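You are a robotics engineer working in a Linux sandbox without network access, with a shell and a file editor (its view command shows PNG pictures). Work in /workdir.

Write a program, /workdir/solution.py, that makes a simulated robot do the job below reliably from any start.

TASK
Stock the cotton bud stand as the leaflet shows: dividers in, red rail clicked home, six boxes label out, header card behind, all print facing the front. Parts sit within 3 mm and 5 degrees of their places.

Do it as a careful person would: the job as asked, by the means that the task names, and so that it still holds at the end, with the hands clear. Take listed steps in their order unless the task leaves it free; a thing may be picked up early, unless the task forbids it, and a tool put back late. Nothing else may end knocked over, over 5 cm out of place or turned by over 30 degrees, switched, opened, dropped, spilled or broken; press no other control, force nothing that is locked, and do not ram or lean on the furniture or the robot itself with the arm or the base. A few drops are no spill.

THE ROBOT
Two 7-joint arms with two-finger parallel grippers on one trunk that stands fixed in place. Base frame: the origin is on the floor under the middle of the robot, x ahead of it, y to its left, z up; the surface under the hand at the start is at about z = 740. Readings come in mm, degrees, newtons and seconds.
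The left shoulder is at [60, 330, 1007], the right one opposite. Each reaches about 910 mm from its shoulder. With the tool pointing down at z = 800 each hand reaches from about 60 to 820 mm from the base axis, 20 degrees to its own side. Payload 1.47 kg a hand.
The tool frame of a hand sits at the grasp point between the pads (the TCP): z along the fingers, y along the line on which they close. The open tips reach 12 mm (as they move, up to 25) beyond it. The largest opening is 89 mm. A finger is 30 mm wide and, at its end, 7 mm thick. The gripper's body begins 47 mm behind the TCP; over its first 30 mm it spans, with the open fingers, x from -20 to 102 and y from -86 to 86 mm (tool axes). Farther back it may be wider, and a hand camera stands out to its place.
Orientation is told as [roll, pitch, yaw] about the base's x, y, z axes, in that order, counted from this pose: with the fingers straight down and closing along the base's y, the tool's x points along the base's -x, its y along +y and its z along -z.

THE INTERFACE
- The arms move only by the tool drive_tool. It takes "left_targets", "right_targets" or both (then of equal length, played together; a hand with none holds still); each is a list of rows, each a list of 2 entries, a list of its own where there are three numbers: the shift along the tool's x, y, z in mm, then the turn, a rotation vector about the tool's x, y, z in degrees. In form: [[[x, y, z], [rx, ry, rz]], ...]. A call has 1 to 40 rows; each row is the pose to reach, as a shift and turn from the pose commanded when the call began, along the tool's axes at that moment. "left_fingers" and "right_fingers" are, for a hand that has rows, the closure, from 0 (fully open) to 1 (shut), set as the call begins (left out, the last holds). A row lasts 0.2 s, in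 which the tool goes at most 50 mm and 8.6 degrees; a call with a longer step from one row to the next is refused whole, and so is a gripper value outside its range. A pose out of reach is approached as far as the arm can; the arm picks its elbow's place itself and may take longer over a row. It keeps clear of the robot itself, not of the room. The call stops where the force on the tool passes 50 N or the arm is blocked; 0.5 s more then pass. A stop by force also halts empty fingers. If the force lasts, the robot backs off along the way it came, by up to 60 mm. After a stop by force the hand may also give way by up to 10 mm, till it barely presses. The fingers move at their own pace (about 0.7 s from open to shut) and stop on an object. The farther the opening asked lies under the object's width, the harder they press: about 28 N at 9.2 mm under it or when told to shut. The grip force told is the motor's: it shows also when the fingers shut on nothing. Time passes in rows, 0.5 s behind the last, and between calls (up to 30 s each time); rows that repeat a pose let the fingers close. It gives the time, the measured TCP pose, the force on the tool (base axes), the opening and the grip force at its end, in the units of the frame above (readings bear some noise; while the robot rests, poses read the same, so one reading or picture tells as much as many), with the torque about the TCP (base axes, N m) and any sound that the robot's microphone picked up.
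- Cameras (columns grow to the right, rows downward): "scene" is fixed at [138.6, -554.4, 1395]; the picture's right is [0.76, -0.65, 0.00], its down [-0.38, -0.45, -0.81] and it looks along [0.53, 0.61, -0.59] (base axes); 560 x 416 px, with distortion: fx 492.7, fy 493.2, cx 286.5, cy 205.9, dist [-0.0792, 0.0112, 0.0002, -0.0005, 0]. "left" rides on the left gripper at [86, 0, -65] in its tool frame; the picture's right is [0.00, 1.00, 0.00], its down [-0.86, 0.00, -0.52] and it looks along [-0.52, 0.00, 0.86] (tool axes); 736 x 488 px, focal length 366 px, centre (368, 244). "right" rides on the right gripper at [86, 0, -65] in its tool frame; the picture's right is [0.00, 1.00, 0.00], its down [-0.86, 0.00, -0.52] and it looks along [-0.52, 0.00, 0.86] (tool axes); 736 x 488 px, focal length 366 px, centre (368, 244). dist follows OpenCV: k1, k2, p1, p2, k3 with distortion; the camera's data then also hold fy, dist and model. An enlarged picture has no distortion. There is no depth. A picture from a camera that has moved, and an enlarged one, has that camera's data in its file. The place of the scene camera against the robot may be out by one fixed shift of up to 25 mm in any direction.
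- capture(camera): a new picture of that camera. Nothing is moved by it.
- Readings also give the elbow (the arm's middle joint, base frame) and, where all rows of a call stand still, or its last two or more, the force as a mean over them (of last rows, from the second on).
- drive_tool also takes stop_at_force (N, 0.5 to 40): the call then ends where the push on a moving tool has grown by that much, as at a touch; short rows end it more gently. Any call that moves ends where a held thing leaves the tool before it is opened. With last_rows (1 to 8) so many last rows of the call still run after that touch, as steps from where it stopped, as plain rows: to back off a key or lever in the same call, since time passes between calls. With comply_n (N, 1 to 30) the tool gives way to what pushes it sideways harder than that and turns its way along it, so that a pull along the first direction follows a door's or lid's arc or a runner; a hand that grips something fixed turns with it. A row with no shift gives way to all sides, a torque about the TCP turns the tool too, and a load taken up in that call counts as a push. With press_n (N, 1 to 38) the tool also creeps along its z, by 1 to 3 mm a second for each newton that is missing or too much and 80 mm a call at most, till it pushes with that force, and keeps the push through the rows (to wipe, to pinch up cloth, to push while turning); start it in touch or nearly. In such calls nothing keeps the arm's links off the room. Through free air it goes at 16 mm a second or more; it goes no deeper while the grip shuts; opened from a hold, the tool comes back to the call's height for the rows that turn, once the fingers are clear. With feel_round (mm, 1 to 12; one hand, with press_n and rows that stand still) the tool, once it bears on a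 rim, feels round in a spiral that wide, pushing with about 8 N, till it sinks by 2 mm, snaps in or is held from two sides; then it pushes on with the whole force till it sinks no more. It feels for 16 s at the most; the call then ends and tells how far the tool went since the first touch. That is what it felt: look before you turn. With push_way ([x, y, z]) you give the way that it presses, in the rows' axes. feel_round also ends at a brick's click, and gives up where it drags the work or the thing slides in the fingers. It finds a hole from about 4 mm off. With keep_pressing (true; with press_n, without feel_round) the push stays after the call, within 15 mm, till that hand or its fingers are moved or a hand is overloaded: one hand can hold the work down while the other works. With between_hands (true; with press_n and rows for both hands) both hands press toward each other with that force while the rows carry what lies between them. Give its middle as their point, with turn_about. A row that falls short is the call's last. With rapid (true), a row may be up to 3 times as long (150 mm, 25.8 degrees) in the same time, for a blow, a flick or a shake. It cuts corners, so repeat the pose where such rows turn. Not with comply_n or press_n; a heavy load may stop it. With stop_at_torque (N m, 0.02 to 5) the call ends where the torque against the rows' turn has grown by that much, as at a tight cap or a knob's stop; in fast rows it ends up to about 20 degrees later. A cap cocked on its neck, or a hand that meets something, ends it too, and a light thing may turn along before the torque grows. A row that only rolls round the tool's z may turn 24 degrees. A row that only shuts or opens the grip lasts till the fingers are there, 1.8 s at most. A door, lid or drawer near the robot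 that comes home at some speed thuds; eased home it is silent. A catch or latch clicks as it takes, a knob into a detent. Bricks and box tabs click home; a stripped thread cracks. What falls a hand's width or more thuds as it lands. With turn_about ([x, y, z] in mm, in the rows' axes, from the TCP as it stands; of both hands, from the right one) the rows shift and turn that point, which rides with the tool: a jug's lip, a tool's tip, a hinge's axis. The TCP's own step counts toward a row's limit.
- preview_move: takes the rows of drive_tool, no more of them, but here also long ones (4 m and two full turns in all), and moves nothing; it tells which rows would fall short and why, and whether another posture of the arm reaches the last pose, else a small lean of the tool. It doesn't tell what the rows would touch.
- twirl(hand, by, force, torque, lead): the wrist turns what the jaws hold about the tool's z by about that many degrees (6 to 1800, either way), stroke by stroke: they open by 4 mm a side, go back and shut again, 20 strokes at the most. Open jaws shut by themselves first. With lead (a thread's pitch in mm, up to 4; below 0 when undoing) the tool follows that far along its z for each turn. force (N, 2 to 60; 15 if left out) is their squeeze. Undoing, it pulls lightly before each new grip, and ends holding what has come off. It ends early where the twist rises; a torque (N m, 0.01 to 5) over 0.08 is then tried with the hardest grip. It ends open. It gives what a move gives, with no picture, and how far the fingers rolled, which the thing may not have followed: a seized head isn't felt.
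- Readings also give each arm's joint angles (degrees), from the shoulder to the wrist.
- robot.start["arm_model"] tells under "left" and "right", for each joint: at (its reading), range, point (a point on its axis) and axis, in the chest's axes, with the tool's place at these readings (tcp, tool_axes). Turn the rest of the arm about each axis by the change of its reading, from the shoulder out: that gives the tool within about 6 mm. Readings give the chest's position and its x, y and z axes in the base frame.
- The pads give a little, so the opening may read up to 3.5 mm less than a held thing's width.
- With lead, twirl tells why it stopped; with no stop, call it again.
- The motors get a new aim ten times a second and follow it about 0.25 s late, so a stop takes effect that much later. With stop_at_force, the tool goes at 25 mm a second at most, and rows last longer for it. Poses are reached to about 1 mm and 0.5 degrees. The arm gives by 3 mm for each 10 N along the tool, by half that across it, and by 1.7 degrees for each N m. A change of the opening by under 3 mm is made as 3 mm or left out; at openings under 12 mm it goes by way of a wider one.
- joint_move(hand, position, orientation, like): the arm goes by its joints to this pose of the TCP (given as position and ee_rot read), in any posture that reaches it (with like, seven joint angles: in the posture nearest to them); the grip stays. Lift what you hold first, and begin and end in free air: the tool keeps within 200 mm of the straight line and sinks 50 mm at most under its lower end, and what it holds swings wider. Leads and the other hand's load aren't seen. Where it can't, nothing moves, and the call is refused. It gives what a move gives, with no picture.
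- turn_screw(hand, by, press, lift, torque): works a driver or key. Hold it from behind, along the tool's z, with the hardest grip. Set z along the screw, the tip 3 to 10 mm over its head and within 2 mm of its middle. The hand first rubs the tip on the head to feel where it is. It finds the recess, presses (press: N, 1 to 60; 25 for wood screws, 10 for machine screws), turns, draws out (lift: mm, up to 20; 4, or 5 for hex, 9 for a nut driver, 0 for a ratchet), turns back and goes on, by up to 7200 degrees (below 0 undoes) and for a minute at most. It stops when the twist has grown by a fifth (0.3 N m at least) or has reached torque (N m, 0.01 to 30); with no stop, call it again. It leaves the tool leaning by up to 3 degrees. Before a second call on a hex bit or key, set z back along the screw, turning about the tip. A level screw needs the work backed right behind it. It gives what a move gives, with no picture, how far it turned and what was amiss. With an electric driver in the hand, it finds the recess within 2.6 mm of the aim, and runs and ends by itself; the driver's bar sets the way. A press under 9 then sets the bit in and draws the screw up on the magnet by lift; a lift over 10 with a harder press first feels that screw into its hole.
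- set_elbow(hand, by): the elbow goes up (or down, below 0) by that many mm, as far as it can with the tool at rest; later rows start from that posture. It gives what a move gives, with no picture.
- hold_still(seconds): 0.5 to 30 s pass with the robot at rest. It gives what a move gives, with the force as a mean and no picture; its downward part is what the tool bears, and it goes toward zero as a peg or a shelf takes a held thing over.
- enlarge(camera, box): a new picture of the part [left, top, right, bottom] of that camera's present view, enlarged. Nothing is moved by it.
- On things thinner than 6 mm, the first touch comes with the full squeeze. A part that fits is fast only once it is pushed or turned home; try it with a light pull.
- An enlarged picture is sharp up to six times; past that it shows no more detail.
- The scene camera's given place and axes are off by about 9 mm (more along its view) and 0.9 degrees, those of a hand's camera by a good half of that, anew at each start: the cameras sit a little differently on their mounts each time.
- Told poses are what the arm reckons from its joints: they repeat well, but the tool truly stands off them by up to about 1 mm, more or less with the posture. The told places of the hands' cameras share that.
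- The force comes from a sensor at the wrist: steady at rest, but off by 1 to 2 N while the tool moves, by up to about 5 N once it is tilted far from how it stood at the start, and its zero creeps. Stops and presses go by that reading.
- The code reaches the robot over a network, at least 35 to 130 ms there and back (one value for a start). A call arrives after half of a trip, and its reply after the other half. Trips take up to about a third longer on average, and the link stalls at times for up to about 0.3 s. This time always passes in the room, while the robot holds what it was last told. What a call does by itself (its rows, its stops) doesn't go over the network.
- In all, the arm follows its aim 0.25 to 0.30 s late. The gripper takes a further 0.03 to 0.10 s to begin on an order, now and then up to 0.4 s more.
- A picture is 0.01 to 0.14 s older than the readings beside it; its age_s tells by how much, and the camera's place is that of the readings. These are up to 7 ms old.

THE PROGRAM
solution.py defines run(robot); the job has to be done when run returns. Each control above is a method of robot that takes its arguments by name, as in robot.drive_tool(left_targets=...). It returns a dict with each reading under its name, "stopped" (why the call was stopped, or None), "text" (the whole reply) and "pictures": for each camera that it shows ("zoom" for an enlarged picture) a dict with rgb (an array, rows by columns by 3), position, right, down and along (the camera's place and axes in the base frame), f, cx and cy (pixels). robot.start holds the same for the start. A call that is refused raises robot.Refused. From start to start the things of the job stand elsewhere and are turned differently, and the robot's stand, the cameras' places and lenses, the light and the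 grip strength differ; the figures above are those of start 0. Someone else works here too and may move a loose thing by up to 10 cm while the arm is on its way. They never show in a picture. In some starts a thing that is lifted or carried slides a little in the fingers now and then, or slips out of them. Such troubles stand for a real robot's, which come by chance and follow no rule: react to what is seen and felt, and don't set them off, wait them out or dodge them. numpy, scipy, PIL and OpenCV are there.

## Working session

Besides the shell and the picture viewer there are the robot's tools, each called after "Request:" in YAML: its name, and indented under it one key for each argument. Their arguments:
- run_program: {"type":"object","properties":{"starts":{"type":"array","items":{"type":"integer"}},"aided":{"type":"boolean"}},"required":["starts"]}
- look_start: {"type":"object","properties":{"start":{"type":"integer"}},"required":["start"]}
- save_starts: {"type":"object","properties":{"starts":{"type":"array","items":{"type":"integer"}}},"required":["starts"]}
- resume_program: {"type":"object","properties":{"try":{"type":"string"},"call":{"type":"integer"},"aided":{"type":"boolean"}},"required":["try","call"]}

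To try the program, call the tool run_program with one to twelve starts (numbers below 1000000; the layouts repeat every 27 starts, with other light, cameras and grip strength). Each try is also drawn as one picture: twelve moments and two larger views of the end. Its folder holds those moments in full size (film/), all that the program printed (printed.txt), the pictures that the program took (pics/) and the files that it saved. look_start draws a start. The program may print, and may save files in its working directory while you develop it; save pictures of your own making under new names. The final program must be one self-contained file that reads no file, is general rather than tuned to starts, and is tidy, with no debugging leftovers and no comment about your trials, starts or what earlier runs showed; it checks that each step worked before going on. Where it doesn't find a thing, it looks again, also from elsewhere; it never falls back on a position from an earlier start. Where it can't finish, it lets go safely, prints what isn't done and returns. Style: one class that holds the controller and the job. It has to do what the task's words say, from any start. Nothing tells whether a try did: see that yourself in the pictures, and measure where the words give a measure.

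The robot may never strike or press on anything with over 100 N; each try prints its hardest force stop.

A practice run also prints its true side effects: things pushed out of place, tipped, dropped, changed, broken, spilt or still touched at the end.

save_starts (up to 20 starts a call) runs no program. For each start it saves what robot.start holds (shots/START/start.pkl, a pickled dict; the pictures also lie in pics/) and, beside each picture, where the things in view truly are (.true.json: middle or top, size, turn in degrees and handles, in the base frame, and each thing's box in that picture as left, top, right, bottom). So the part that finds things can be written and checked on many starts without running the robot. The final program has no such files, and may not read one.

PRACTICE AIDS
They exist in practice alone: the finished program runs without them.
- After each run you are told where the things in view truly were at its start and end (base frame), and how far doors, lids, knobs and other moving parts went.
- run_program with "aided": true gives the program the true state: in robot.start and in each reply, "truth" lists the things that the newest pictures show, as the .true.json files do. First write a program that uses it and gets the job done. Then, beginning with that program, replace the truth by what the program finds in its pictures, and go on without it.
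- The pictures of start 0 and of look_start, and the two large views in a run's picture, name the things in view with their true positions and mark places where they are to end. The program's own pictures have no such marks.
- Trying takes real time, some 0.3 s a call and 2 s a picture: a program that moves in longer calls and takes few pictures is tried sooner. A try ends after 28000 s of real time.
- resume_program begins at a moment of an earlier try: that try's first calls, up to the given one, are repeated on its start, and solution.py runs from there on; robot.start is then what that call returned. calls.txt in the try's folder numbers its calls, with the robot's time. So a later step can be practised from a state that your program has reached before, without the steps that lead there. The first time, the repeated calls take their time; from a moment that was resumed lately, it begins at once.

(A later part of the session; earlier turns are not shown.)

View /workdir/o.png

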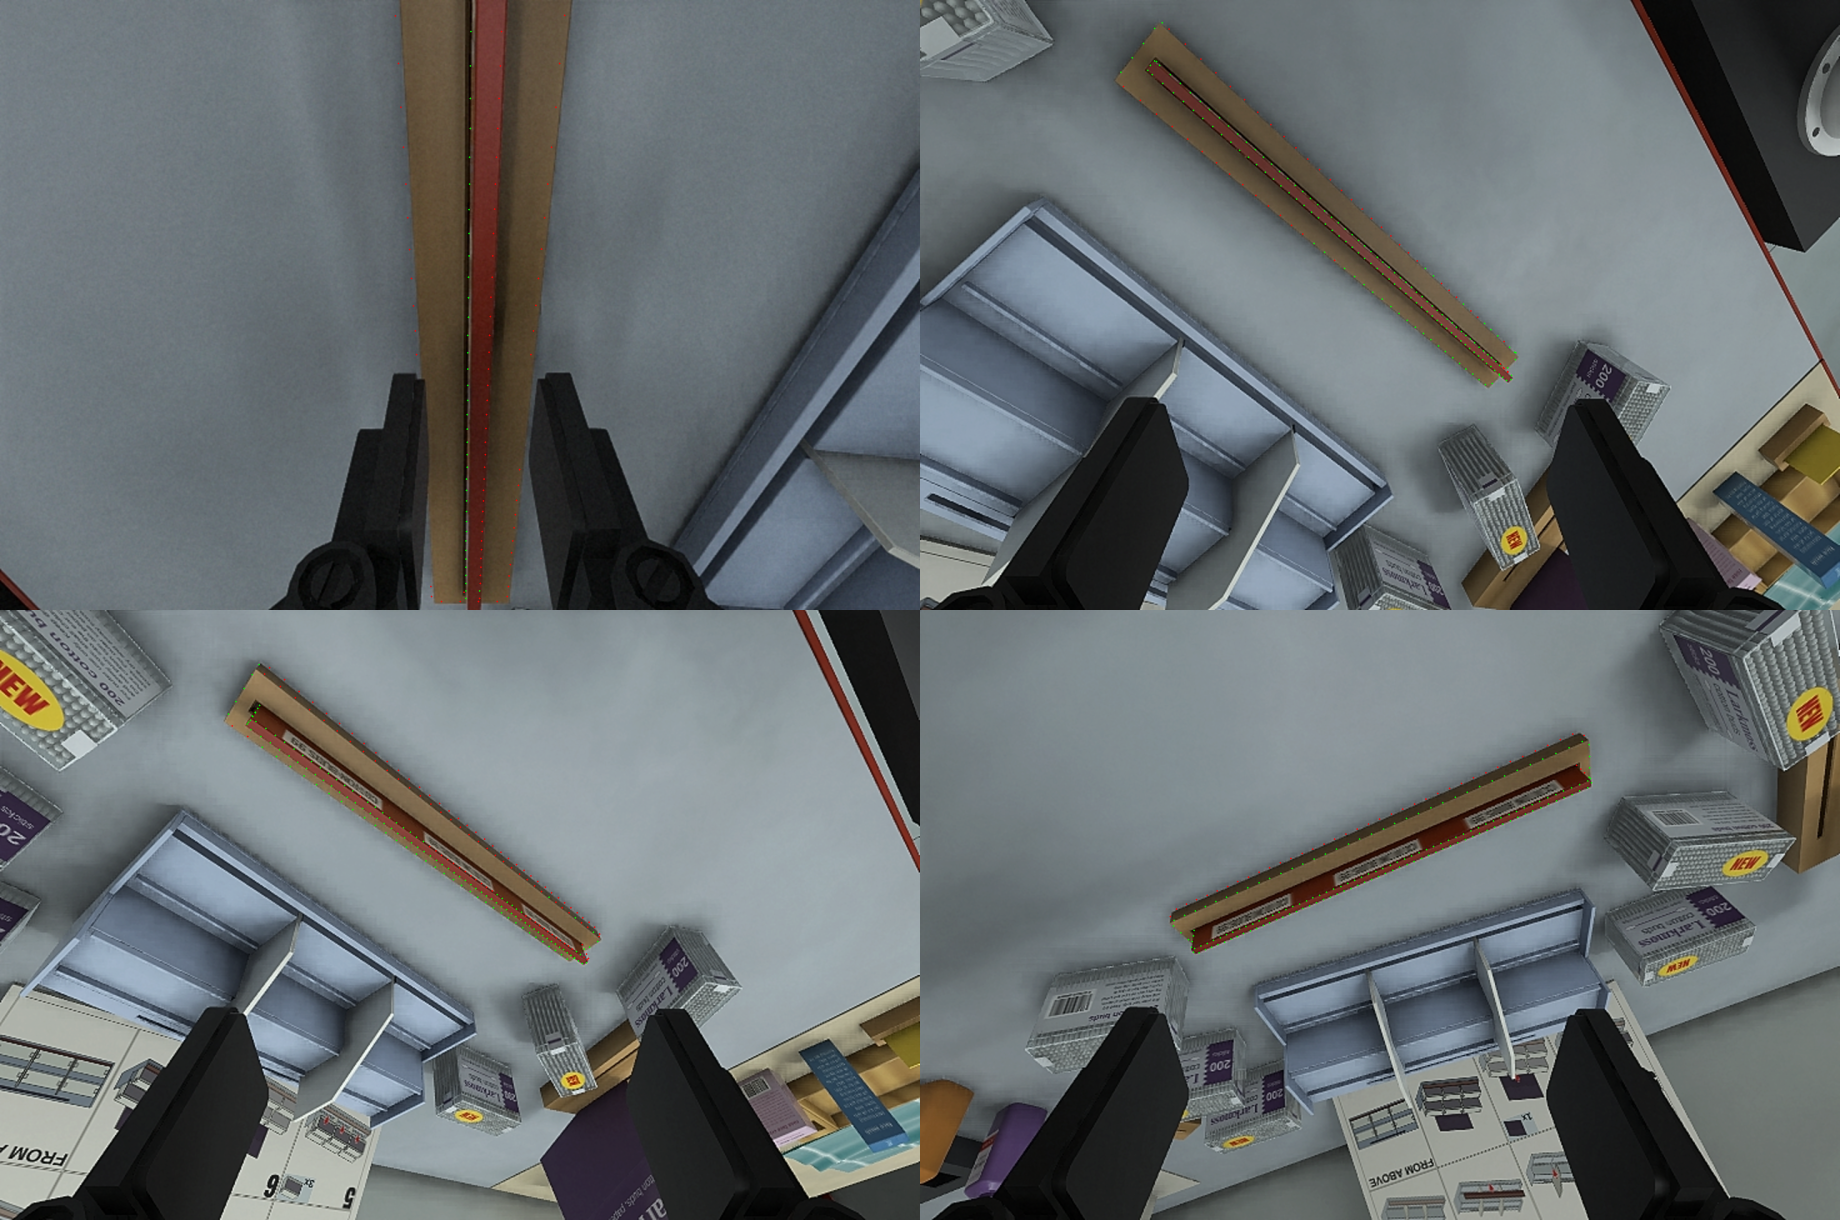

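```bash
cd /workdir && ls && wc -l src/*.py
```

```text
build.py
core.py
dev
lay.png
lay.py
lg.sh
m.png
m2.png
m3.png
o.png
o1
o2
old
p
pics
res.sh
runs
shots
solution.py
src
start0
t.py
t2.py
t3.py
t4.py
tab.py
   383 src/a_shapes.py
   330 src/b_motion.py
   225 src/c_vision.py
   175 src/d_finding.py
   198 src/e_planning.py
   280 src/f_hands.py
   285 src/g_mending.py
   130 src/h_job.py
  2006 total
```

```bash
cd /workdir && cat src/a_shapes.py src/b_motion.py
```

```text
"""Stocks the cotton bud stand: dividers, price rail, six boxes, header card.

Things are found by fitting models of their edges to the hand cameras' pictures; the stand serves
to calibrate those cameras. Grasps and paths are planned against a model of everything in view.
While one hand puts a part in, the other one watches it from the side.

Poses are 4 x 4 matrices in mm. A thing's own frame lies in the middle of its underside, with x
along its length, y toward its back and z up.
"""
import heapq
from contextlib import suppress
from functools import lru_cache
from itertools import combinations, islice, product
from types import SimpleNamespace as Record

import cv2
import numpy as np
from scipy import ndimage
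from scipy.spatial import ConvexHull, KDTree
from scipy.spatial.transform import Rotation

X, Y, Z = np.eye(3)
HANDS = ('left', 'right')
OTHER = {'left': 'right', 'right': 'left'}
SIDE = {'left': 1, 'right': -1}
TABLE = 740.0
TOOL_DOWN = np.diag([-1.0, 1.0, -1.0])
FULL_OPENING = 88.7
WRIST_REACH, UTMOST_REACH = 641.0, 647.0

# Heights and ledges in the stand's frame.
LOW_FLOOR, HIGH_FLOOR, RIB = 18.0, 66.0, 6.0
DIVIDER_SEAT, RAIL_SEAT, CARD_SEAT = 6.0, 6.0, 36.0
LANE = 115.0
GROOVE_Y, CARD_Y = -70.3, 71.3
REST_SLOT = 20.0
LIFT = {'divider': 32, 'rail': 20, 'box': 14, 'card': 32}
RUB = {'divider': 1.6, 'rail': 2.2, 'card': 3.0}

# How far a fit may move a camera (mm, degrees), or a thing that may lie anyhow.
FIXED, LOOSE = (1e-3, 1e-3), (1.0, 0.15)
FREE = np.full(6, 4.0)

# Ways in which the colour falls across an edge, from its inside to its outside.
GREY = np.array([1, 1, 1]) / 3
DARK = -GREY
YELLOW = np.array([0.4, 0.4, -0.8])
RED = np.array([0.8, -1.6, 0.8])
WOOD = np.array([0.9, 0.0, -0.9])
ANY = np.zeros(3)


def shift(x=0.0, y=0.0, z=0.0):
    return np.array([[1, 0, 0, x], [0, 1, 0, y], [0, 0, 1, z], [0, 0, 0, 1]], float)


def turn(axis, degrees, about=(0.0, 0.0, 0.0)):
    pose = shift()
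    pose[:3, :3] = cv2.Rodrigues(np.radians(degrees) * np.asarray(axis, float))[0]
    pose[:3, 3] = about - pose[:3, :3] @ about
    return pose


def frame(x_axis, y_axis, z_axis, origin):
    return np.vstack([np.column_stack([x_axis, y_axis, z_axis, origin]), [0, 0, 0, 1]])


def inv(pose):
    return np.linalg.inv(pose)


def carry(pose, points):
    return (pose[:3, :3] @ np.transpose(points)).T + pose[:3, 3]


def unit(vectors):
    return vectors / (np.linalg.norm(vectors, axis=-1, keepdims=True) + 1e-12)


def to_step(pose):
    """A pose as six numbers: its shift and its rotation vector in degrees."""
    return np.concatenate([pose[:3, 3], np.degrees(cv2.Rodrigues(pose[:3, :3])[0].ravel())])


def from_step(step):
    return shift(*step[:3]) @ turn(step[3:], 1.0)


def gap(a, b):
    """How far two poses lie apart, in mm and in degrees."""
    step = to_step(inv(a) @ b)
    return np.linalg.norm(step[:3]), np.linalg.norm(step[3:])


def between(a, b, mm, degrees):
    """Poses on the straight way from a to b, the last one being b."""
    step = to_step(inv(a) @ b)
    count = int(max(np.linalg.norm(step[:3]) / mm, np.linalg.norm(step[3:]) / degrees)) + 1
    return [a @ from_step(step * k / count) for k in range(1, count + 1)]


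def levelled(pose):
    """The nearest pose that stands upright on the table."""
    return shift(*pose[:2, 3], TABLE) @ turn(Z, np.degrees(np.arctan2(pose[1, 0], pose[0, 0])))


def upright(pose):
    """The pose of a plate that no longer leans to either face."""
    return pose @ turn(X, -np.degrees(np.arctan2(pose[2, 1], pose[2, 2])))


def moved(thing, move=np.eye(4), **changes):
    """A copy of a thing, or of any record with a pose."""
    return Record(**{**vars(thing), 'pose': move @ thing.pose, **changes})


def centre(thing):
    return carry(thing.pose, thing.model.middle)


def block(xs, ys, zs):
    return np.array(list(product(xs, ys, zs)), float)


def grid(span, step):
    steps = np.arange(-round(span / step), round(span / step) + 1) * step
    return np.array(list(product(steps, steps)), float)


def bulk(bodies, spacing):
    """Convex bodies, given by their corners, as eight planes each and as points along their edges."""
    solids, rims = [], []
    for corners in bodies:
        planes = ConvexHull(corners).equations
        planes = planes[np.unique(planes.round(3) + 0.0, axis=0, return_index=True)[1]]
        solids.append(np.resize(planes, (8, 4)))
        on = np.abs(corners @ planes[:, :3].T + planes[:, 3]) < 1e-3
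        for (a, on_a), (b, on_b) in combinations(zip(corners, on), 2):
            if (on_a & on_b).sum() > 1:
                rims.append(np.linspace(a, b, int(np.linalg.norm(b - a) / spacing) + 2))
    return Record(solids=np.array(solids), rims=np.unique(np.vstack(rims).round(2), axis=0))


def joined(placed):
    """One bulk of several, each given with its pose."""
    return Record(solids=np.vstack([each.solids @ inv(pose) for each, pose in placed]),
                  rims=np.vstack([carry(pose, each.rims) for each, pose in placed]))


def solids_of(things):
    return np.vstack([np.zeros((0, 8, 4))] + [thing.model.solids @ inv(thing.pose) for thing in things])


def distance(points, solids):
    """How far each point at least lies from the nearest solid; below zero inside it."""
    planes = solids.transpose(1, 0, 2).reshape(-1, 4).astype(np.float32)
    heights = planes[:, :3] @ points.reshape(-1, 3).T.astype(np.float32) + planes[:, 3:]
    return heights.reshape(8, len(solids), -1).max(0).min(0).reshape(points.shape[:-1])


def clearance(mover, poses, around, enough=10.0):
    """How near a bulk comes to another one in these poses, where that is less than enough."""
    placed = np.vstack([carry(pose, mover.rims) for pose in poses])
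    low, high = placed.min(0) - enough, placed.max(0) + enough
    normals = around.solids[..., :3]
    apart = (normals @ (low + high) - np.abs(normals) @ (high - low)) / 2 + around.solids[..., 3]
    solids = around.solids[(apart < 0).all(1)]
    rims = around.rims[((around.rims > low) & (around.rims < high)).all(1)]
    least = min(distance(placed, solids).min(), enough) if len(solids) else enough
    if len(rims) and least > 0:
        least = min(least, distance(np.vstack([carry(inv(pose), rims) for pose in poses]), mover.solids).min())
    return least


def hidden(points, eye, solids):
    """Which points a solid hides from the eye."""
    planes = solids.transpose(1, 0, 2).reshape(-1, 4)
    start = (planes[:, :3] @ points.T + planes[:, 3:] + 0.3).astype(np.float32)
    rate = (planes[:, :3] @ eye + planes[:, 3] + 0.3).astype(np.float32)[:, None] - start
    crossing = -start / np.where(np.abs(rate) < 1e-6, 1e-6, rate)
    enters = np.where(rate < 0, crossing, 0).reshape(8, len(solids), len(points)).max(0)
    leaves = np.where(rate < 0, 1, crossing).reshape(8, len(solids), len(points)).min(0)
    return (np.maximum(enters, 0) < np.minimum(leaves, 1)).any(0)


def edge(a, b, outward, colour=GREY, sides=(ANY, ANY), ridge=False):
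    """A line on a thing: a step in colour, or a ridge; sides are the normals of the faces that meet in it."""
    return Record(a=np.array(a, float), b=np.array(b, float), outward=outward, colour=colour,
                  sides=sides, ridge=ridge)


def imprint(points, beside, normal, colour):
    """Print on a face: at its points there is more of a colour than at those moved beside them."""
    return Record(points=np.vstack([points, points + beside]), normal=normal, colour=colour)


def shape(bodies, edges, spacing, prints=(), **more):
    """A kind of thing: its convex bodies, its print, and points along the edges that a picture shows."""
    owners, points = [], []
    for line in edges:
        count = max(1, round(np.linalg.norm(line.b - line.a) / spacing))
        owners += [line] * count
        points += [line.a + (line.b - line.a) * (k + 0.5) / count for k in range(count)]
    columns = {name: np.array([getattr(line, name) for line in owners])
               for name in ('outward', 'colour', 'sides', 'ridge')}
    lines = np.array([(e.a, e.b) for e in edges if np.linalg.norm(e.b - e.a) > 27])
    return Record(corners=bodies[0], middle=bodies[0].mean(0), points=np.array(points), lines=lines,
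                  along=unit(np.array([e.b - e.a for e in owners])), prints=prints,
                  **vars(bulk(bodies, 6)), **columns, **more)


def plate(outline, thickness, colour, spacing, **more):
    """A shape that has this outline in x and z, given counterclockwise, all through its y."""
    ring = np.array([[x, 0, z] for x, z in outline], float)
    normals = unit(np.cross(Y, np.roll(ring, -1, 0) - ring))
    half, edges = Y * thickness / 2, []
    for a, b, normal, before in zip(ring, np.roll(ring, -1, 0), normals, np.roll(normals, 1, 0)):
        edges.append(edge(a - half, a + half, normal + before, colour, (normal, before)))
        for s in (1, -1):
            edges.append(edge(a + s * half, b + s * half, normal + s * Y, colour, (normal, s * Y)))
    return shape([np.vstack([ring - half, ring + half])], edges, spacing, thickness=thickness, **more)


def slab(length, thickness, height, colour, spacing, **more):
    outline = [(-length / 2, 0), (length / 2, 0), (length / 2, height), (-length / 2, height)]
    return plate(outline, thickness, colour, spacing, **more)


def stand_shape():
    low, high = LOW_FLOOR, HIGH_FLOOR
    bodies = [block((-174.5, 174.5), (-80.5, 80.5), (0, low)),
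              block((-174.5, 174.5), (-1.4, 80.5), (0, high))]
    edges = [edge((-169, -73.9, low), (169, -73.9, low), Y),
             edge((-169, -80.5, low), (169, -80.5, low), -Y),
             edge((-99, 69.1, high), (99, 69.1, high), Y),
             edge((-99, 73.55, high), (99, 73.55, high), -Y),
             edge((-169, 80.5, high), (169, 80.5, high), Y)]
    for s in (1, -1):
        for x, outward in ((55.0 * s, s * X), (60.05 * s, -s * X)):
            edges += [edge((x, -65, low), (x, -22, low), outward),
                      edge((x, -1.4, low + 3), (x, -1.4, high - 3), outward),
                      edge((x, 3, high), (x, 47, high), outward),
                      edge((x, 53, high), (x, 61, high), outward)]
        edges += [edge((56.5 * s, 62.3, high), (58.5 * s, 62.3, high), -Y),
                  edge((100.5 * s, 70.5, high), (100.5 * s, 72.2, high), -s * X)]
        for front, back, top in ((-80.5, -1.4, low + 14), (-1.4, 80.5, high + 14)):
            bodies.append(block((170.7 * s, 174.5 * s), (front, back), (0, top)))
            for x, outward in ((174.5 * s, s * X), (170.7 * s, -s * X)):
                edges.append(edge((x, front + 1, top), (x, back - 2, top), outward))
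    for lane in (-LANE, 0, LANE):
        edges.append(edge((lane - 53, -66.65, low), (lane + 53, -66.65, low), -Y))
        for y, top in ((-18.75, low + RIB), (-0.15, high + RIB), (49.9, high + RIB)):
            for s in (1, -1):
                edges.append(edge((lane - 45, y + 1.3 * s, top), (lane + 45, y + 1.3 * s, top), s * Y))
    for y, top in ((-18.75, low + RIB), (-0.15, high + RIB), (49.9, high + RIB)):
        bodies.append(block((-170, 170), (y - 1.2, y + 1.2), (0, top)))
    return shape(bodies, edges, 6)


def box_shape():
    """A box is clear; it is known by its lid's rim, sticker and tabs, and by its labels."""
    top, edges = 76.0, []
    for s in (1, -1):
        edges += [edge((-50, 21 * s, top), (50, 21 * s, top), s * Y, ridge=True),
                  edge((-50, 21.3 * s, 0.3), (50, 21.3 * s, 0.3), s * Y - Z, ANY),
                  edge((-36 - 14 * s, 21.5 * s, 63.5), (50, 21.5 * s, 63.5), Z),
                  edge((-36 - 14 * s, 21.5 * s, 15), (50, 21.5 * s, 15), -Z),
                  edge((45 * s, -6, top), (45 * s, 6, top), -s * X),
                  edge((53.5 * s, -6, 66.5), (53.5 * s, 6, 66.5), Z, DARK, ridge=True),
                  edge((53.5 * s, -6, 57.5), (53.5 * s, 6, 57.5), -Z),
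                  edge((53.5 * s, -19, 0), (53.5 * s, 19, 0), s * X - Z, ANY)]
        for t in (1, -1):
            edges += [edge((53 * s, 9 * t, top), (53 * s, 19 * t, top), s * X, ridge=True),
                      edge((46 * s, 7 * t, top), (51 * s, 7 * t, top), t * Y),
                      edge((53.3 * s, 21.3 * t, 20), (53.3 * s, 21.3 * t, 62), s * X + t * Y, ANY, (s * X, t * Y))]
    for y, left, right, low, high in ((-21.5, -52, -24, 15, 63.5), (21.5, -43.6, -12.3, 29.4, 46.3)):
        edges += [edge((left + 2, y, z), (right - 2, y, z), way * Z, DARK) for z, way in ((low, -1), (high, 1))]
        edges += [edge((x, y, low + 2), (x, y, high - 2), way * X, DARK) for x, way in ((left, -1), (right, 1))]
    angles = np.linspace(0, 2 * np.pi, 41)
    oval = np.column_stack([20 + 20.05 * np.cos(angles), 13.05 * np.sin(angles), 0 * angles + top])
    edges += [edge(a, b, unit(np.cross(b - a, Z)), YELLOW) for a, b in zip(oval, oval[1:])]
    prints = [imprint(block(np.arange(8, 33, 3), np.arange(-8, 9, 4), [top]), -40 * X, Z, YELLOW),
              imprint(block(np.arange(-48, -27, 3), [-21.5], np.arange(19, 61, 4)), 76 * X, -Y, DARK),
              imprint(block(np.arange(-41, -14, 2), [21.5], np.arange(32, 45, 4)), 56 * X, Y, DARK)]
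    return shape([block((-53.5, 53.5), (-21.5, 21.5), (0, top))], edges, 3.5, prints, thickness=43.0)


def leaflet_shape():
    corners = np.array([(-210, -96.5, 0), (210, -96.5, 0), (210, 38, 265), (-210, 38, 265)], float)
    edges = [edge(a, b, unit(a + b - 2 * corners.mean(0)))
             for a, b in zip(corners, np.roll(corners, -1, 0))]
    return shape([np.vstack([corners, corners[:2] * (1, -1, 1)])], edges, 12)


SHAPES = {
    'stand': stand_shape(),
    'box': box_shape(),
    'leaflet': leaflet_shape(),
    'divider': plate([(-63.5, 0), (63.5, 0), (63.5, 105), (10, 105), (-63.5, 50)], 4, ANY, 4),
    'rail': slab(338, 6, 32, RED, 6, prints=[
        imprint(block(x + np.arange(-32, 33, 4), [-3], (20, 23, 26)), -15 * Z, -Y, GREY) for x in (-112, 0, 112)]),
    'card': slab(200, 4, 190, DARK, 7, prints=[
        imprint(block(np.arange(-70, 71, 2), [-2], (157, 160, 163)), -130 * Z, -Y, GREY)]),
    'divider rest': slab(150, 50, 30, WOOD, 6),
    'rail rest': slab(360, 40, 14, WOOD, 10),
    'card rest': slab(220, 75, 30, WOOD, 8),
}
BODY_CORNERS = np.vstack([block((-22, 22), (-52, 52), [-47]), [(110, 0, -58)]])
FOREARM = bulk([block((-55, 405), (-55, 55), (-55, 55))], 25)


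def stocked(parts):
    """The shape of the stand with parts in it, each given by its shape and its pose in the stand."""
    placed = [(SHAPES['stand'], np.eye(4))] + parts
    whole = {**vars(SHAPES['stand']), **vars(joined(placed))}
    whole['points'] = np.vstack([carry(pose, each.points) for each, pose in placed])
    for name in ('outward', 'along', 'sides'):
        whole[name] = np.concatenate([getattr(each, name) @ pose[:3, :3].T for each, pose in placed])
    for name in ('colour', 'ridge'):
        whole[name] = np.concatenate([getattr(each, name) for each, _ in placed])
    return Record(**whole)


def fingertip(opening):
    """How far the tips reach beyond the TCP."""
< truncated lines 326-449 >
... len(way), 40):
            poses = way[first:first + 40]
            rows = [to_step(inv(self.aimed[hand]) @ pose).reshape(2, 3).tolist() for pose in poses]
            self.call('drive_tool', {hand: poses[-1]}, **{hand + '_targets': rows}, **more)
            if self.state['stopped']:
                return False
        return True

    def drive(self, hand, goal, pace=25.0, touch=None, opening=None):
        """Goes straight to a pose, at pace mm a row; tells whether it got there unstopped."""
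        return self.play(hand, between(self.aimed[hand], goal, pace, min(pace / 2, 7.0)), touch, opening)

    def move(self, hand, goal, pace=25.0, touch=None, opening=None):
        """Goes straight to a pose through free air."""
        self.arrive(hand, goal, self.drive(hand, goal, pace, touch, opening))

    def arrive(self, hand, goal, unstopped):
        mm, degrees = gap(self.tool(hand), goal)
        if not unstopped or mm > 5 or degrees > 2.5:
            raise RuntimeError(f'the {hand} hand did not get through')

    def trim(self, hand, goal, point):
        """Makes up for what the arm has missed of a pose, as it shows at a point of the tool frame."""
        for _ in range(4):
            miss = carry(goal, point) - carry(self.tool(hand), point)
            if np.linalg.norm(miss[:2]) < 0.12:
                break
            self.drive(hand, shift(*miss[:2]) @ self.aimed[hand])

    def fingers(self, hand, opening):
        self.play(hand, [self.aimed[hand]] * 3, opening=opening)

    # ---- Kinematics ----

    def forward(self, hand, joints):
        """The tool's pose, and a point on and the direction of each joint's axis."""
        arm, pose, points, axes = self.arms[hand], np.eye(4), [], []
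        for point, axis, angle in zip(arm.points, arm.axes, np.degrees(joints - arm.at)):
            points.append(carry(pose, point))
            axes.append(pose[:3, :3] @ axis)
            pose = pose @ turn(axis, angle, point)
        return pose @ arm.tool, np.array(points), np.array(axes)

    def solve(self, hand, goal, joints, ease=0):
        """Joint angles for a pose, or None; the first ease steps also raise the elbow."""
        for step in range(ease + 20):
            tool, points, axes = self.forward(hand, joints)
            twist = cv2.Rodrigues(goal[:3, :3] @ tool[:3, :3].T)[0].ravel()
            error = np.r_[(goal[:3, 3] - tool[:3, 3]) / 300, twist]
            if step >= ease and np.linalg.norm(error) < 5e-4:
                return joints
            jacobian = np.vstack([np.cross(axes, tool[:3, 3] - points).T / 300, axes.T])
            pull = -joints * Z[[0, 0, 2, 0, 0, 0, 0]] * (step < ease)
            change = pull + jacobian.T @ np.linalg.solve(
                jacobian @ jacobian.T + 2e-4 * np.eye(6), error - jacobian @ pull)
            change *= min(1, 0.5 / (np.abs(change).max() + 1e-9))
            joints = np.clip(joints + change, *self.arms[hand].limits.T)
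        return None

    def postures(self, hand, goal):
        """Joint angles that reach a pose with the elbow up and the wrist not flipped over."""
        arm = self.arms[hand]
        wrist = carry(goal, (0, 0, -247)) - arm.points[0]
        for forearm, extra in product(np.radians([0, 70, -70]), (0, 2 * np.pi)):
            seed = np.array([np.arctan2(wrist[1], wrist[0]) * arm.axes[0, 2], 0.2, 0, 1.6, forearm, 1.0, 0])
            spin = inv(self.forward(hand, seed)[0]) @ goal
            seed[6] = np.arctan2(spin[0, 1] - spin[1, 0], spin[0, 0] + spin[1, 1])
            if extra and abs(seed[6]) < 2.2:
                continue
            seed[6] -= extra * np.sign(seed[6])
            joints = self.solve(hand, goal, seed, ease=10)
            if joints is not None and abs(joints[2]) < 0.7 and abs(joints[4]) < 2.0 and abs(joints[6]) < 2.8:
                yield joints

    def stretch(self, hand, tools):
        """The least distance from shoulder to wrist that these poses ask for."""
        tools = np.asarray(tools)
        flange = tools[..., :3, 3] - 247 * tools[..., :3, 2] - self.arms[hand].points[0]
        along = (flange * tools[..., :3, 2]).sum(-1)
        return np.hypot(along, np.sqrt(np.abs((flange ** 2).sum(-1) - along ** 2)) - 76)

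    # ---- Room to move ----

    def limb(self, hand, joints, opening):
        """The bulk of a forearm and its hand in a posture."""
        tool, points, _ = self.forward(hand, joints)
        along = unit(points[4] - points[3])
        across = unit(np.cross(along, X + Y / 3 + Z / 7))
        return joined([(FOREARM, frame(along, across, np.cross(along, across), points[3])), (gripper(opening), tool)])

    def obstacles(self, hand, *but, arm=True):
        """All that a hand must keep clear of, but for the named things and what it holds."""
        but += (self.held.part.name,) if self.holds(hand) else ()
        placed = [(thing.model, thing.pose) for thing in self.things.values()
                  if thing.name not in but and not thing.lost]
        placed.append((bulk([block((150, 1500), (-1500, 1500), (0, TABLE))] + self.fences, 1e4), np.eye(4)))
        if arm:
            other = OTHER[hand]
            limb = self.limb(other, self.joints(other), self.opening(other))
            placed.append((limb, self.tool(other) @ inv(self.forward(other, self.joints(other))[0])))
        return joined(placed)

    def arm_clear(self, hand, joints, around):
        points = self.forward(hand, joints)[1]
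        return distance(np.linspace(points[3], points[4], 8), around.solids).min() > 62

    def follow(self, hand, joints, tools, around):
        """The joint angles at the end of straight moves through these poses, or None."""
        for a, b in zip(tools, tools[1:]):
            for pose in between(a, b, 70, 12):
                joints = self.solve(hand, pose, joints)
                if joints is None or not self.arm_clear(hand, joints, around):
                    return None
        return joints

    def posture_for(self, hand, tools, around):
        """Joint angles at the first pose from which the arm gets through the others, or None."""
        for joints in self.postures(hand, tools[0]):
            if self.arm_clear(hand, joints, around) and self.follow(hand, joints, tools, around) is not None:
                return joints
        return None

    def traveller(self, hand):
        """A hand as it is about to set out: its pose, its posture, and its bulk with that of its load."""
        load = [(self.held.part.model, inv(self.held.grasp.tool))] if self.holds(hand) else []
        return Record(hand=hand, pose=self.tool(hand), joints=self.joints(hand), loaded=bool(load),
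                      bulk=joined([(gripper(self.opening(hand)), np.eye(4))] + load))

    def sweep(self, hand, first, last, loaded=False):
        """The tool's poses between two postures; a load goes straight, and turns about the vertical."""
        shares = np.linspace(0, 1, int(np.abs(last - first).max() / 0.06) + 2)
        tools = [self.forward(hand, first + share * (last - first))[0] for share in shares]
        if not loaded:
            return tools
        spin = sum(to_step(b @ inv(a))[5] for a, b in zip(tools, tools[1:]))
        tilt, way = to_step(inv(turn(Z, spin) @ tools[0]) @ tools[-1])[3:], (tools[-1] - tools[0])[:3, 3]
        shares = np.linspace(0, 1, int(max(np.linalg.norm(way) / 20, (abs(spin) + np.linalg.norm(tilt)) / 6)) + 2)
        return [shift(*way * t) @ turn(Z, spin * t, tools[0][:3, 3]) @ tools[0] @ turn(tilt, t) for t in shares]

    def exits(self, hand, pose, mover, around):
        """Ways from a pose out into free air that need no turning, the cheapest first."""
        along = unit(np.cross(pose[:3, 1], Z) + 1e-3 * pose[:3, 2] * (1, 1, 0))
        axes = np.array([30 * along, 30 * np.cross(Z, along), 16 * Z])
        least, farthest = min(clearance(mover, [pose], around) - 1.5, 8), max(self.stretch(hand, pose), WRIST_REACH)
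        queue, done, ends = [(0.0, (0, 0, 0), None, [pose, pose])], set(), []
        while queue and queue[0][0] < 420:
            cost, cell, _, way = heapq.heappop(queue)
            if cell in done or cost and self.stretch(hand, way[-1]) > farthest:
                continue
            room = clearance(mover, between(*way[-2:], 12, 5), around, 20)
            if room < least:
                continue
            done.add(cell)
            end = way[-1][:3, 3]
            if (all(np.linalg.norm(end - other) > 12 + cost / 4 for other in ends)
                    and clearance(mover, way[-1:], around, 20) >= 20):
                ends.append(end)
                yield Record(cost=cost, way=way, least=least, end=end, joints=None, tried=False)
            for step in product((0, 1, -1), (0, 1, -1), (0, 1, 2)):
                onward = tuple(np.add(cell, step))
                if onward not in done:
                    price = np.linalg.norm(step @ axes) * (1 + (20 - room) / 25)
                    heapq.heappush(queue, (cost + price, onward, cell, way + [shift(*onward @ axes) @ pose]))

    def open_up(self, hand, exit_, joints, mover, around):
        """Straightens a way out, and tells whether the arm can follow it."""
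        if not exit_.tried:
            way, rest = exit_.way[:1], exit_.way[2:]
            while rest:
                far = next(k for k in range(len(rest) - 1, -1, -1) if k == 0 or clearance(
                    mover, between(way[-1], rest[k], 12, 5), around) >= exit_.least)
                way, rest = way + [rest[far]], rest[far + 1:]
            exit_.way, exit_.joints, exit_.tried = way, self.follow(hand, joints, way, around), True
        return exit_.joints is not None

    def route(self, traveller, goal, posture, around):
        """A way to a pose: out into free air, across, and in again; or None."""
        hand, mover = traveller.hand, traveller.bulk
        sources = [self.exits(hand, pose, mover, around) for pose in (traveller.pose, goal)]
        outs, ins, refused = [], [], set()
        for number in (1, 5, 15, 45):
            for known, source in zip((outs, ins), sources):
                known += islice(source, number - len(known))
            pairs = sorted(product(outs, ins), key=lambda pair: (
                pair[0].cost + pair[1].cost + 0.7 * np.linalg.norm(pair[0].end - pair[1].end)))
            for out, into in pairs:
                if ((id(out), id(into)) in refused or not self.open_up(hand, out, traveller.joints, mover, around)
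                        or not self.open_up(hand, into, posture, mover, around)):
                    continue
                refused.add((id(out), id(into)))
                tools = self.sweep(hand, out.joints, into.joints, traveller.loaded)
                order = np.argsort((np.arange(len(tools)) + 2) % 5, kind='stable')
                if any(clearance(mover, [tools[i]], around, 17) < 17 for i in order):
                    continue
                if (self.follow(hand, out.joints, tools, around) is not None if traveller.loaded else all(
                        self.arm_clear(hand, joints, around) for joints in np.linspace(out.joints, into.joints, 12))):
                    return Record(out=out, into=into, tools=tools)
        return None

    def travel(self, hand, goal, posture):
        """Takes a hand and its load to a pose; failing a direct route, it goes home first, and then the other hand."""
        if max(gap(self.tool(hand), goal)) < 2:
            return
        for next_ in (hand, OTHER[hand], None):
            route = self.route(self.traveller(hand), goal, posture, self.obstacles(hand))
            if route:
                return self.pass_along(hand, route)
            if next_ == hand or next_ and not self.holds(next_):
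                self.go_home(next_)
        raise RuntimeError(f'the {hand} hand has no free route')

    def pass_along(self, hand, route):
        for pose in route.out.way[1:]:
            self.move(hand, pose, pace=12)
        first, last, end = route.out.joints, route.into.joints, route.into.way[-1]
        if self.holds(hand):
            self.arrive(hand, end, self.play(hand, route.tools[1:-1] + [end]))
        else:
            turns = np.abs(last - first) * (1, 1, 1, 1, 1, 1, 0.4)
            for joints in np.linspace(first, last, int(turns.max()) + 2)[1:]:
                self.swing(hand, end if np.allclose(joints, last) else self.forward(hand, joints)[0], joints)
        for pose in route.into.way[-2::-1]:
            self.move(hand, pose, pace=12)

    def swing(self, hand, pose, joints):
        """Goes to a pose by the joints, or in rows along the same way where that is refused."""
        angles = Rotation.from_matrix(pose[:3, :3] @ TOOL_DOWN).as_euler('xyz', degrees=True)
        try:
            self.call('joint_move', {hand: pose}, hand=hand, position=pose[:3, 3].tolist(),
                      orientation=angles.tolist(), like=np.degrees(joints).tolist())
        except self.robot.Refused:
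            tools = [self.aimed[hand]] + self.sweep(hand, self.joints(hand), joints)[1:-1] + [pose]
            self.play(hand, [step for a, b in zip(tools, tools[1:]) for step in between(a, b, 45, 8)])
        self.arrive(hand, pose, not self.state['stopped'])

    def home(self, hand):
        pose = shift(400, 330 * SIDE[hand], TABLE + 420) @ turn(Z, 180) @ frame(*TOOL_DOWN, 0 * X)
        return pose, next(self.postures(hand, pose))

    def at_home(self, hand):
        return max(gap(self.tool(hand), self.home(hand)[0])) < 5

    def go_home(self, hand):
        """Takes a hand up and to its own side, if there is a route."""
        if not self.at_home(hand):
            route = self.route(self.traveller(hand), *self.home(hand), self.obstacles(hand))
            if route:
                self.pass_along(hand, route)

    def aim(self, hand, target, eye, spin=0):
        """Brings a hand's camera near to eye, looking at target, its wrist spun by about so much."""
        around, mover, options = self.obstacles(hand), self.traveller(hand).bulk, []
        toward = unit((self.arms[hand].points[0] - target) * (1, 1, 0))
        for nearer, higher, extra in product((0, 50, 100, 160, 230), (0, 50, 110, 180), (0, 20, -20, 45, -45, 80, -80)):
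            place = eye + nearer * toward + higher * Z
            along = unit(target - place)
            right = unit(np.cross(along, Z - toward))
            camera = frame(right, np.cross(along, right), along, place) @ turn(Z, spin + extra)
            options.append((nearer + higher + abs(extra) * 1.5, camera @ turn(X, -5) @ inv(self.mount[hand])))
        for _, pose in sorted(options, key=lambda option: option[0]):
            if self.stretch(hand, pose) < WRIST_REACH - 10 and clearance(mover, [pose], around, 35) >= 35:
                posture = self.posture_for(hand, [pose], around)
                if posture is not None:
                    return self.travel(hand, pose, posture)
        raise RuntimeError(f'the {hand} camera has no place to look from')
```

```bash
cd /workdir && sed -n 322,383p src/a_shapes.py; sed -n 1,70p src/b_motion.py
```

```text
def fingertip(opening):
    """How far the tips reach beyond the TCP."""
    return np.sqrt(55.0 ** 2 - (opening / 2 - 8.5) ** 2) - 30


@lru_cache(None)
def gripper(opening, stub=0):
    """The hand's bulk in the tool frame, fingers first, without the last stub mm of their tips."""
    pad, tip = opening / 2, fingertip(opening)
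    swing = np.arcsin((pad - 8.5) / 55) + np.radians(26.5)
    knuckle = 35 + 56 * np.sin(swing), 56 * np.cos(swing) - 91
    fingers = []
    for half, profile in (
            (15, [(pad, tip - stub), (pad + 7, tip - stub), (pad + 7, tip - 8), (pad, tip - 8)]),
            (15, [(pad, tip - 8), (pad + 14, tip - 8), (pad + 14, tip - 42), (pad, tip - 42)]),
            (15, [(pad, tip - 42), (pad + 14, tip - 42), (pad + 33, tip - 57), (pad + 33, tip - 66),
                  (pad, tip - 66)]),
            (7, [(pad + 33, tip - 57), knuckle, (50, -95), (pad, tip - 66)])):
        for s in (1, -1):
            fingers.append(np.array([(x, y * s, z) for x in (-half, half) for y, z in profile]))
    body = [np.vstack([block((-22, 22), (-52, 52), [-47]), block((-38, 38), (-52, 52), (-95, -160))]),
            np.vstack([block((70, 110), (-15, 15), (-58, -102)), block([35], (-15, 15), (-112, -138))]),
            block((-58, -35), (-25, 25), (-82, -122)),
            block((-42, 42), (-42, 42), (-160, -280))]
    return bulk(fingers + body, 16)


@lru_cache(None)
def grasps(kind, anyhow=False):
    """Ways to pinch a part: the tool's pose in the part's frame, the width held, and a cost.

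    The fingers take the faces and come from above. Anyhow, they come from all sides, and they may
    also take the upper and the lower edge; the divider's edges only near its low end.
    """
    model, found = SHAPES[kind], []
    middle, size = model.rims.mean(0) * (1, 0, 1), np.ptp(model.corners, axis=0).max()
    rims = bulk([model.corners], 1).rims
    pad = block(np.arange(-13.5, 14, 3), [0], np.arange(-37, 0, 2))
    tilts = np.array([8, 15, 22, 30, 40, 50, 60, 65, 70, 75, 80, 90])
    tilts = np.arange(0, 360, 15) if anyhow else np.r_[0, tilts, -tilts]
    edgewise = turn(Y, -18.4 * (kind == 'divider')) @ turn(X, 90)
    for closing, tilt, across in product([np.eye(4), edgewise][:1 + anyhow], tilts, range(-12, 13, 1 + anyhow)):
        axes = closing @ turn(Y, tilt) @ frame(*TOOL_DOWN, 0 * X)
        ray = middle + across * size / 24 * axes[:3, 0] + np.outer(np.arange(-220, 220, 0.25), axes[:3, 2])
        inside = ray[distance(ray, model.solids) <= 0]
        depths = (10, 12, 15, 18, 26, 34, 42) + (model.thickness - 0.5,) * (closing is edgewise)
        for entry, depth in product(inside[:1], depths):
            tips = shift(*entry) @ axes @ shift(z=depth)
            touched = pad[distance(carry(tips, pad), model.solids) <= 0]
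            own = carry(inv(tips), rims)
            held = own[(np.abs(own[:, 0]) < 15) & (own[:, 2] < 0), 1]
            if len(touched) < (20 if closing is edgewise else 28) or not len(held) or np.ptp(held) > 80:
                continue
            width = round(np.ptp(held))
            lever = np.linalg.norm((carry(tips, touched.mean(0)) - middle) * (1, anyhow, anyhow))
            cost = lever / np.sqrt(touched.var(0).sum()) / 4 + 45 / len(touched) + 20 / depth
            for spin in (0, 180):
                tool = tips @ shift(0, (held.max() + held.min()) / 2, -fingertip(width)) @ turn(Z, spin)
                found.append(Record(tool=tool, depth=depth, width=width, cost=cost))
    return found


class Stocker:
    """Drives both arms, keeps a model of the table, and does the job."""

    def __init__(self, robot):
        self.robot = robot
        self.state = robot.start
        chest = frame(*np.array(self.state['chest axes']), self.state['chest position'])
        self.arms, self.mount = {}, {}
        for hand in HANDS:
            model, picture = self.state['arm_model'][hand], self.state['pictures'][hand]
            self.arms[hand] = Record(
                at=np.radians(model['at']), limits=np.radians(model['range']) + np.radians([7, -7]),
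                points=carry(chest, model['point']), axes=unit(model['axis'] @ chest[:3, :3].T),
                tool=chest @ frame(*np.array(model['tool_axes']), model['tcp']))
            camera = frame(picture['right'], picture['down'], picture['along'], picture['position'])
            self.mount[hand] = inv(self.tool(hand)) @ from_step(to_step(camera))
        self.aimed = {hand: self.tool(hand) for hand in HANDS}
        self.white, self.calibrated, self.things = {}, [], {}
        self.fences = [block((280, 1200), (-1200, 1200), (TABLE, TABLE + 210)),
                       block((800, 1200), (-1200, 1200), (TABLE, TABLE + 280))]
        self.slots = self.places()
        self.held, self.surveyed, self.inspected, self.setbacks = None, False, False, 0

    # ---- The robot ----

    def tool(self, hand):
        turned = Rotation.from_euler('xyz', self.state[hand + '_ee_rot'], degrees=True).as_matrix()
        return frame(*(turned @ TOOL_DOWN).T, self.state[hand + '_position'])

    def joints(self, hand):
        return np.radians(self.state[hand + '_joint angles'])

    def opening(self, hand):
        return int(np.clip(round(self.state[hand + '_grip_width']), 0, 88))

    def force(self, hand):
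        return np.array(self.state[hand + '_wrist_force'])

    def holds(self, hand):
        return self.held is not None and self.held.hand == hand

    def call(self, control, goals=None, **arguments):
        """Uses a control, notes what each hand was last told, and notices when the held part is gone."""
        self.state = getattr(self.robot, control)(**arguments)
        for hand, goal in (goals or {}).items():
            self.aimed[hand] = self.tool(hand) if self.state['stopped'] else goal
        if self.held:
            hand, part, grasp = self.held.hand, self.held.part, self.held.grasp
            part.pose = self.tool(hand) @ inv(grasp.tool)
            if (f'({hand} hand): the held thing left' in (self.state['stopped'] or '')
                    or self.state[hand + '_grip_width'] < grasp.width * 0.6):
                self.lay(part, part.pose)
                self.held, part.lost = None, True
                raise RuntimeError(f'the {part.name} slipped out of the fingers')

    def settle(self, seconds=0.5):
        self.call('hold_still', seconds=seconds)

    def play(self, hand, way, touch=None, opening=None):
        """Goes through poses, one a row; tells whether it got to the last one unstopped."""
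        more = {'stop_at_force': touch} if touch else {}
        if opening is not None:
            more[hand + '_fingers'] = float(np.clip(1 - opening / FULL_OPENING, 0, 1))
        for first in range(0, len(way), 40):
            poses = way[first:first + 40]
            rows = [to_step(inv(self.aimed[hand]) @ pose).reshape(2, 3).tolist() for pose in poses]
            self.call('drive_tool', {hand: poses[-1]}, **{hand + '_targets': rows}, **more)
            if self.state['stopped']:
```

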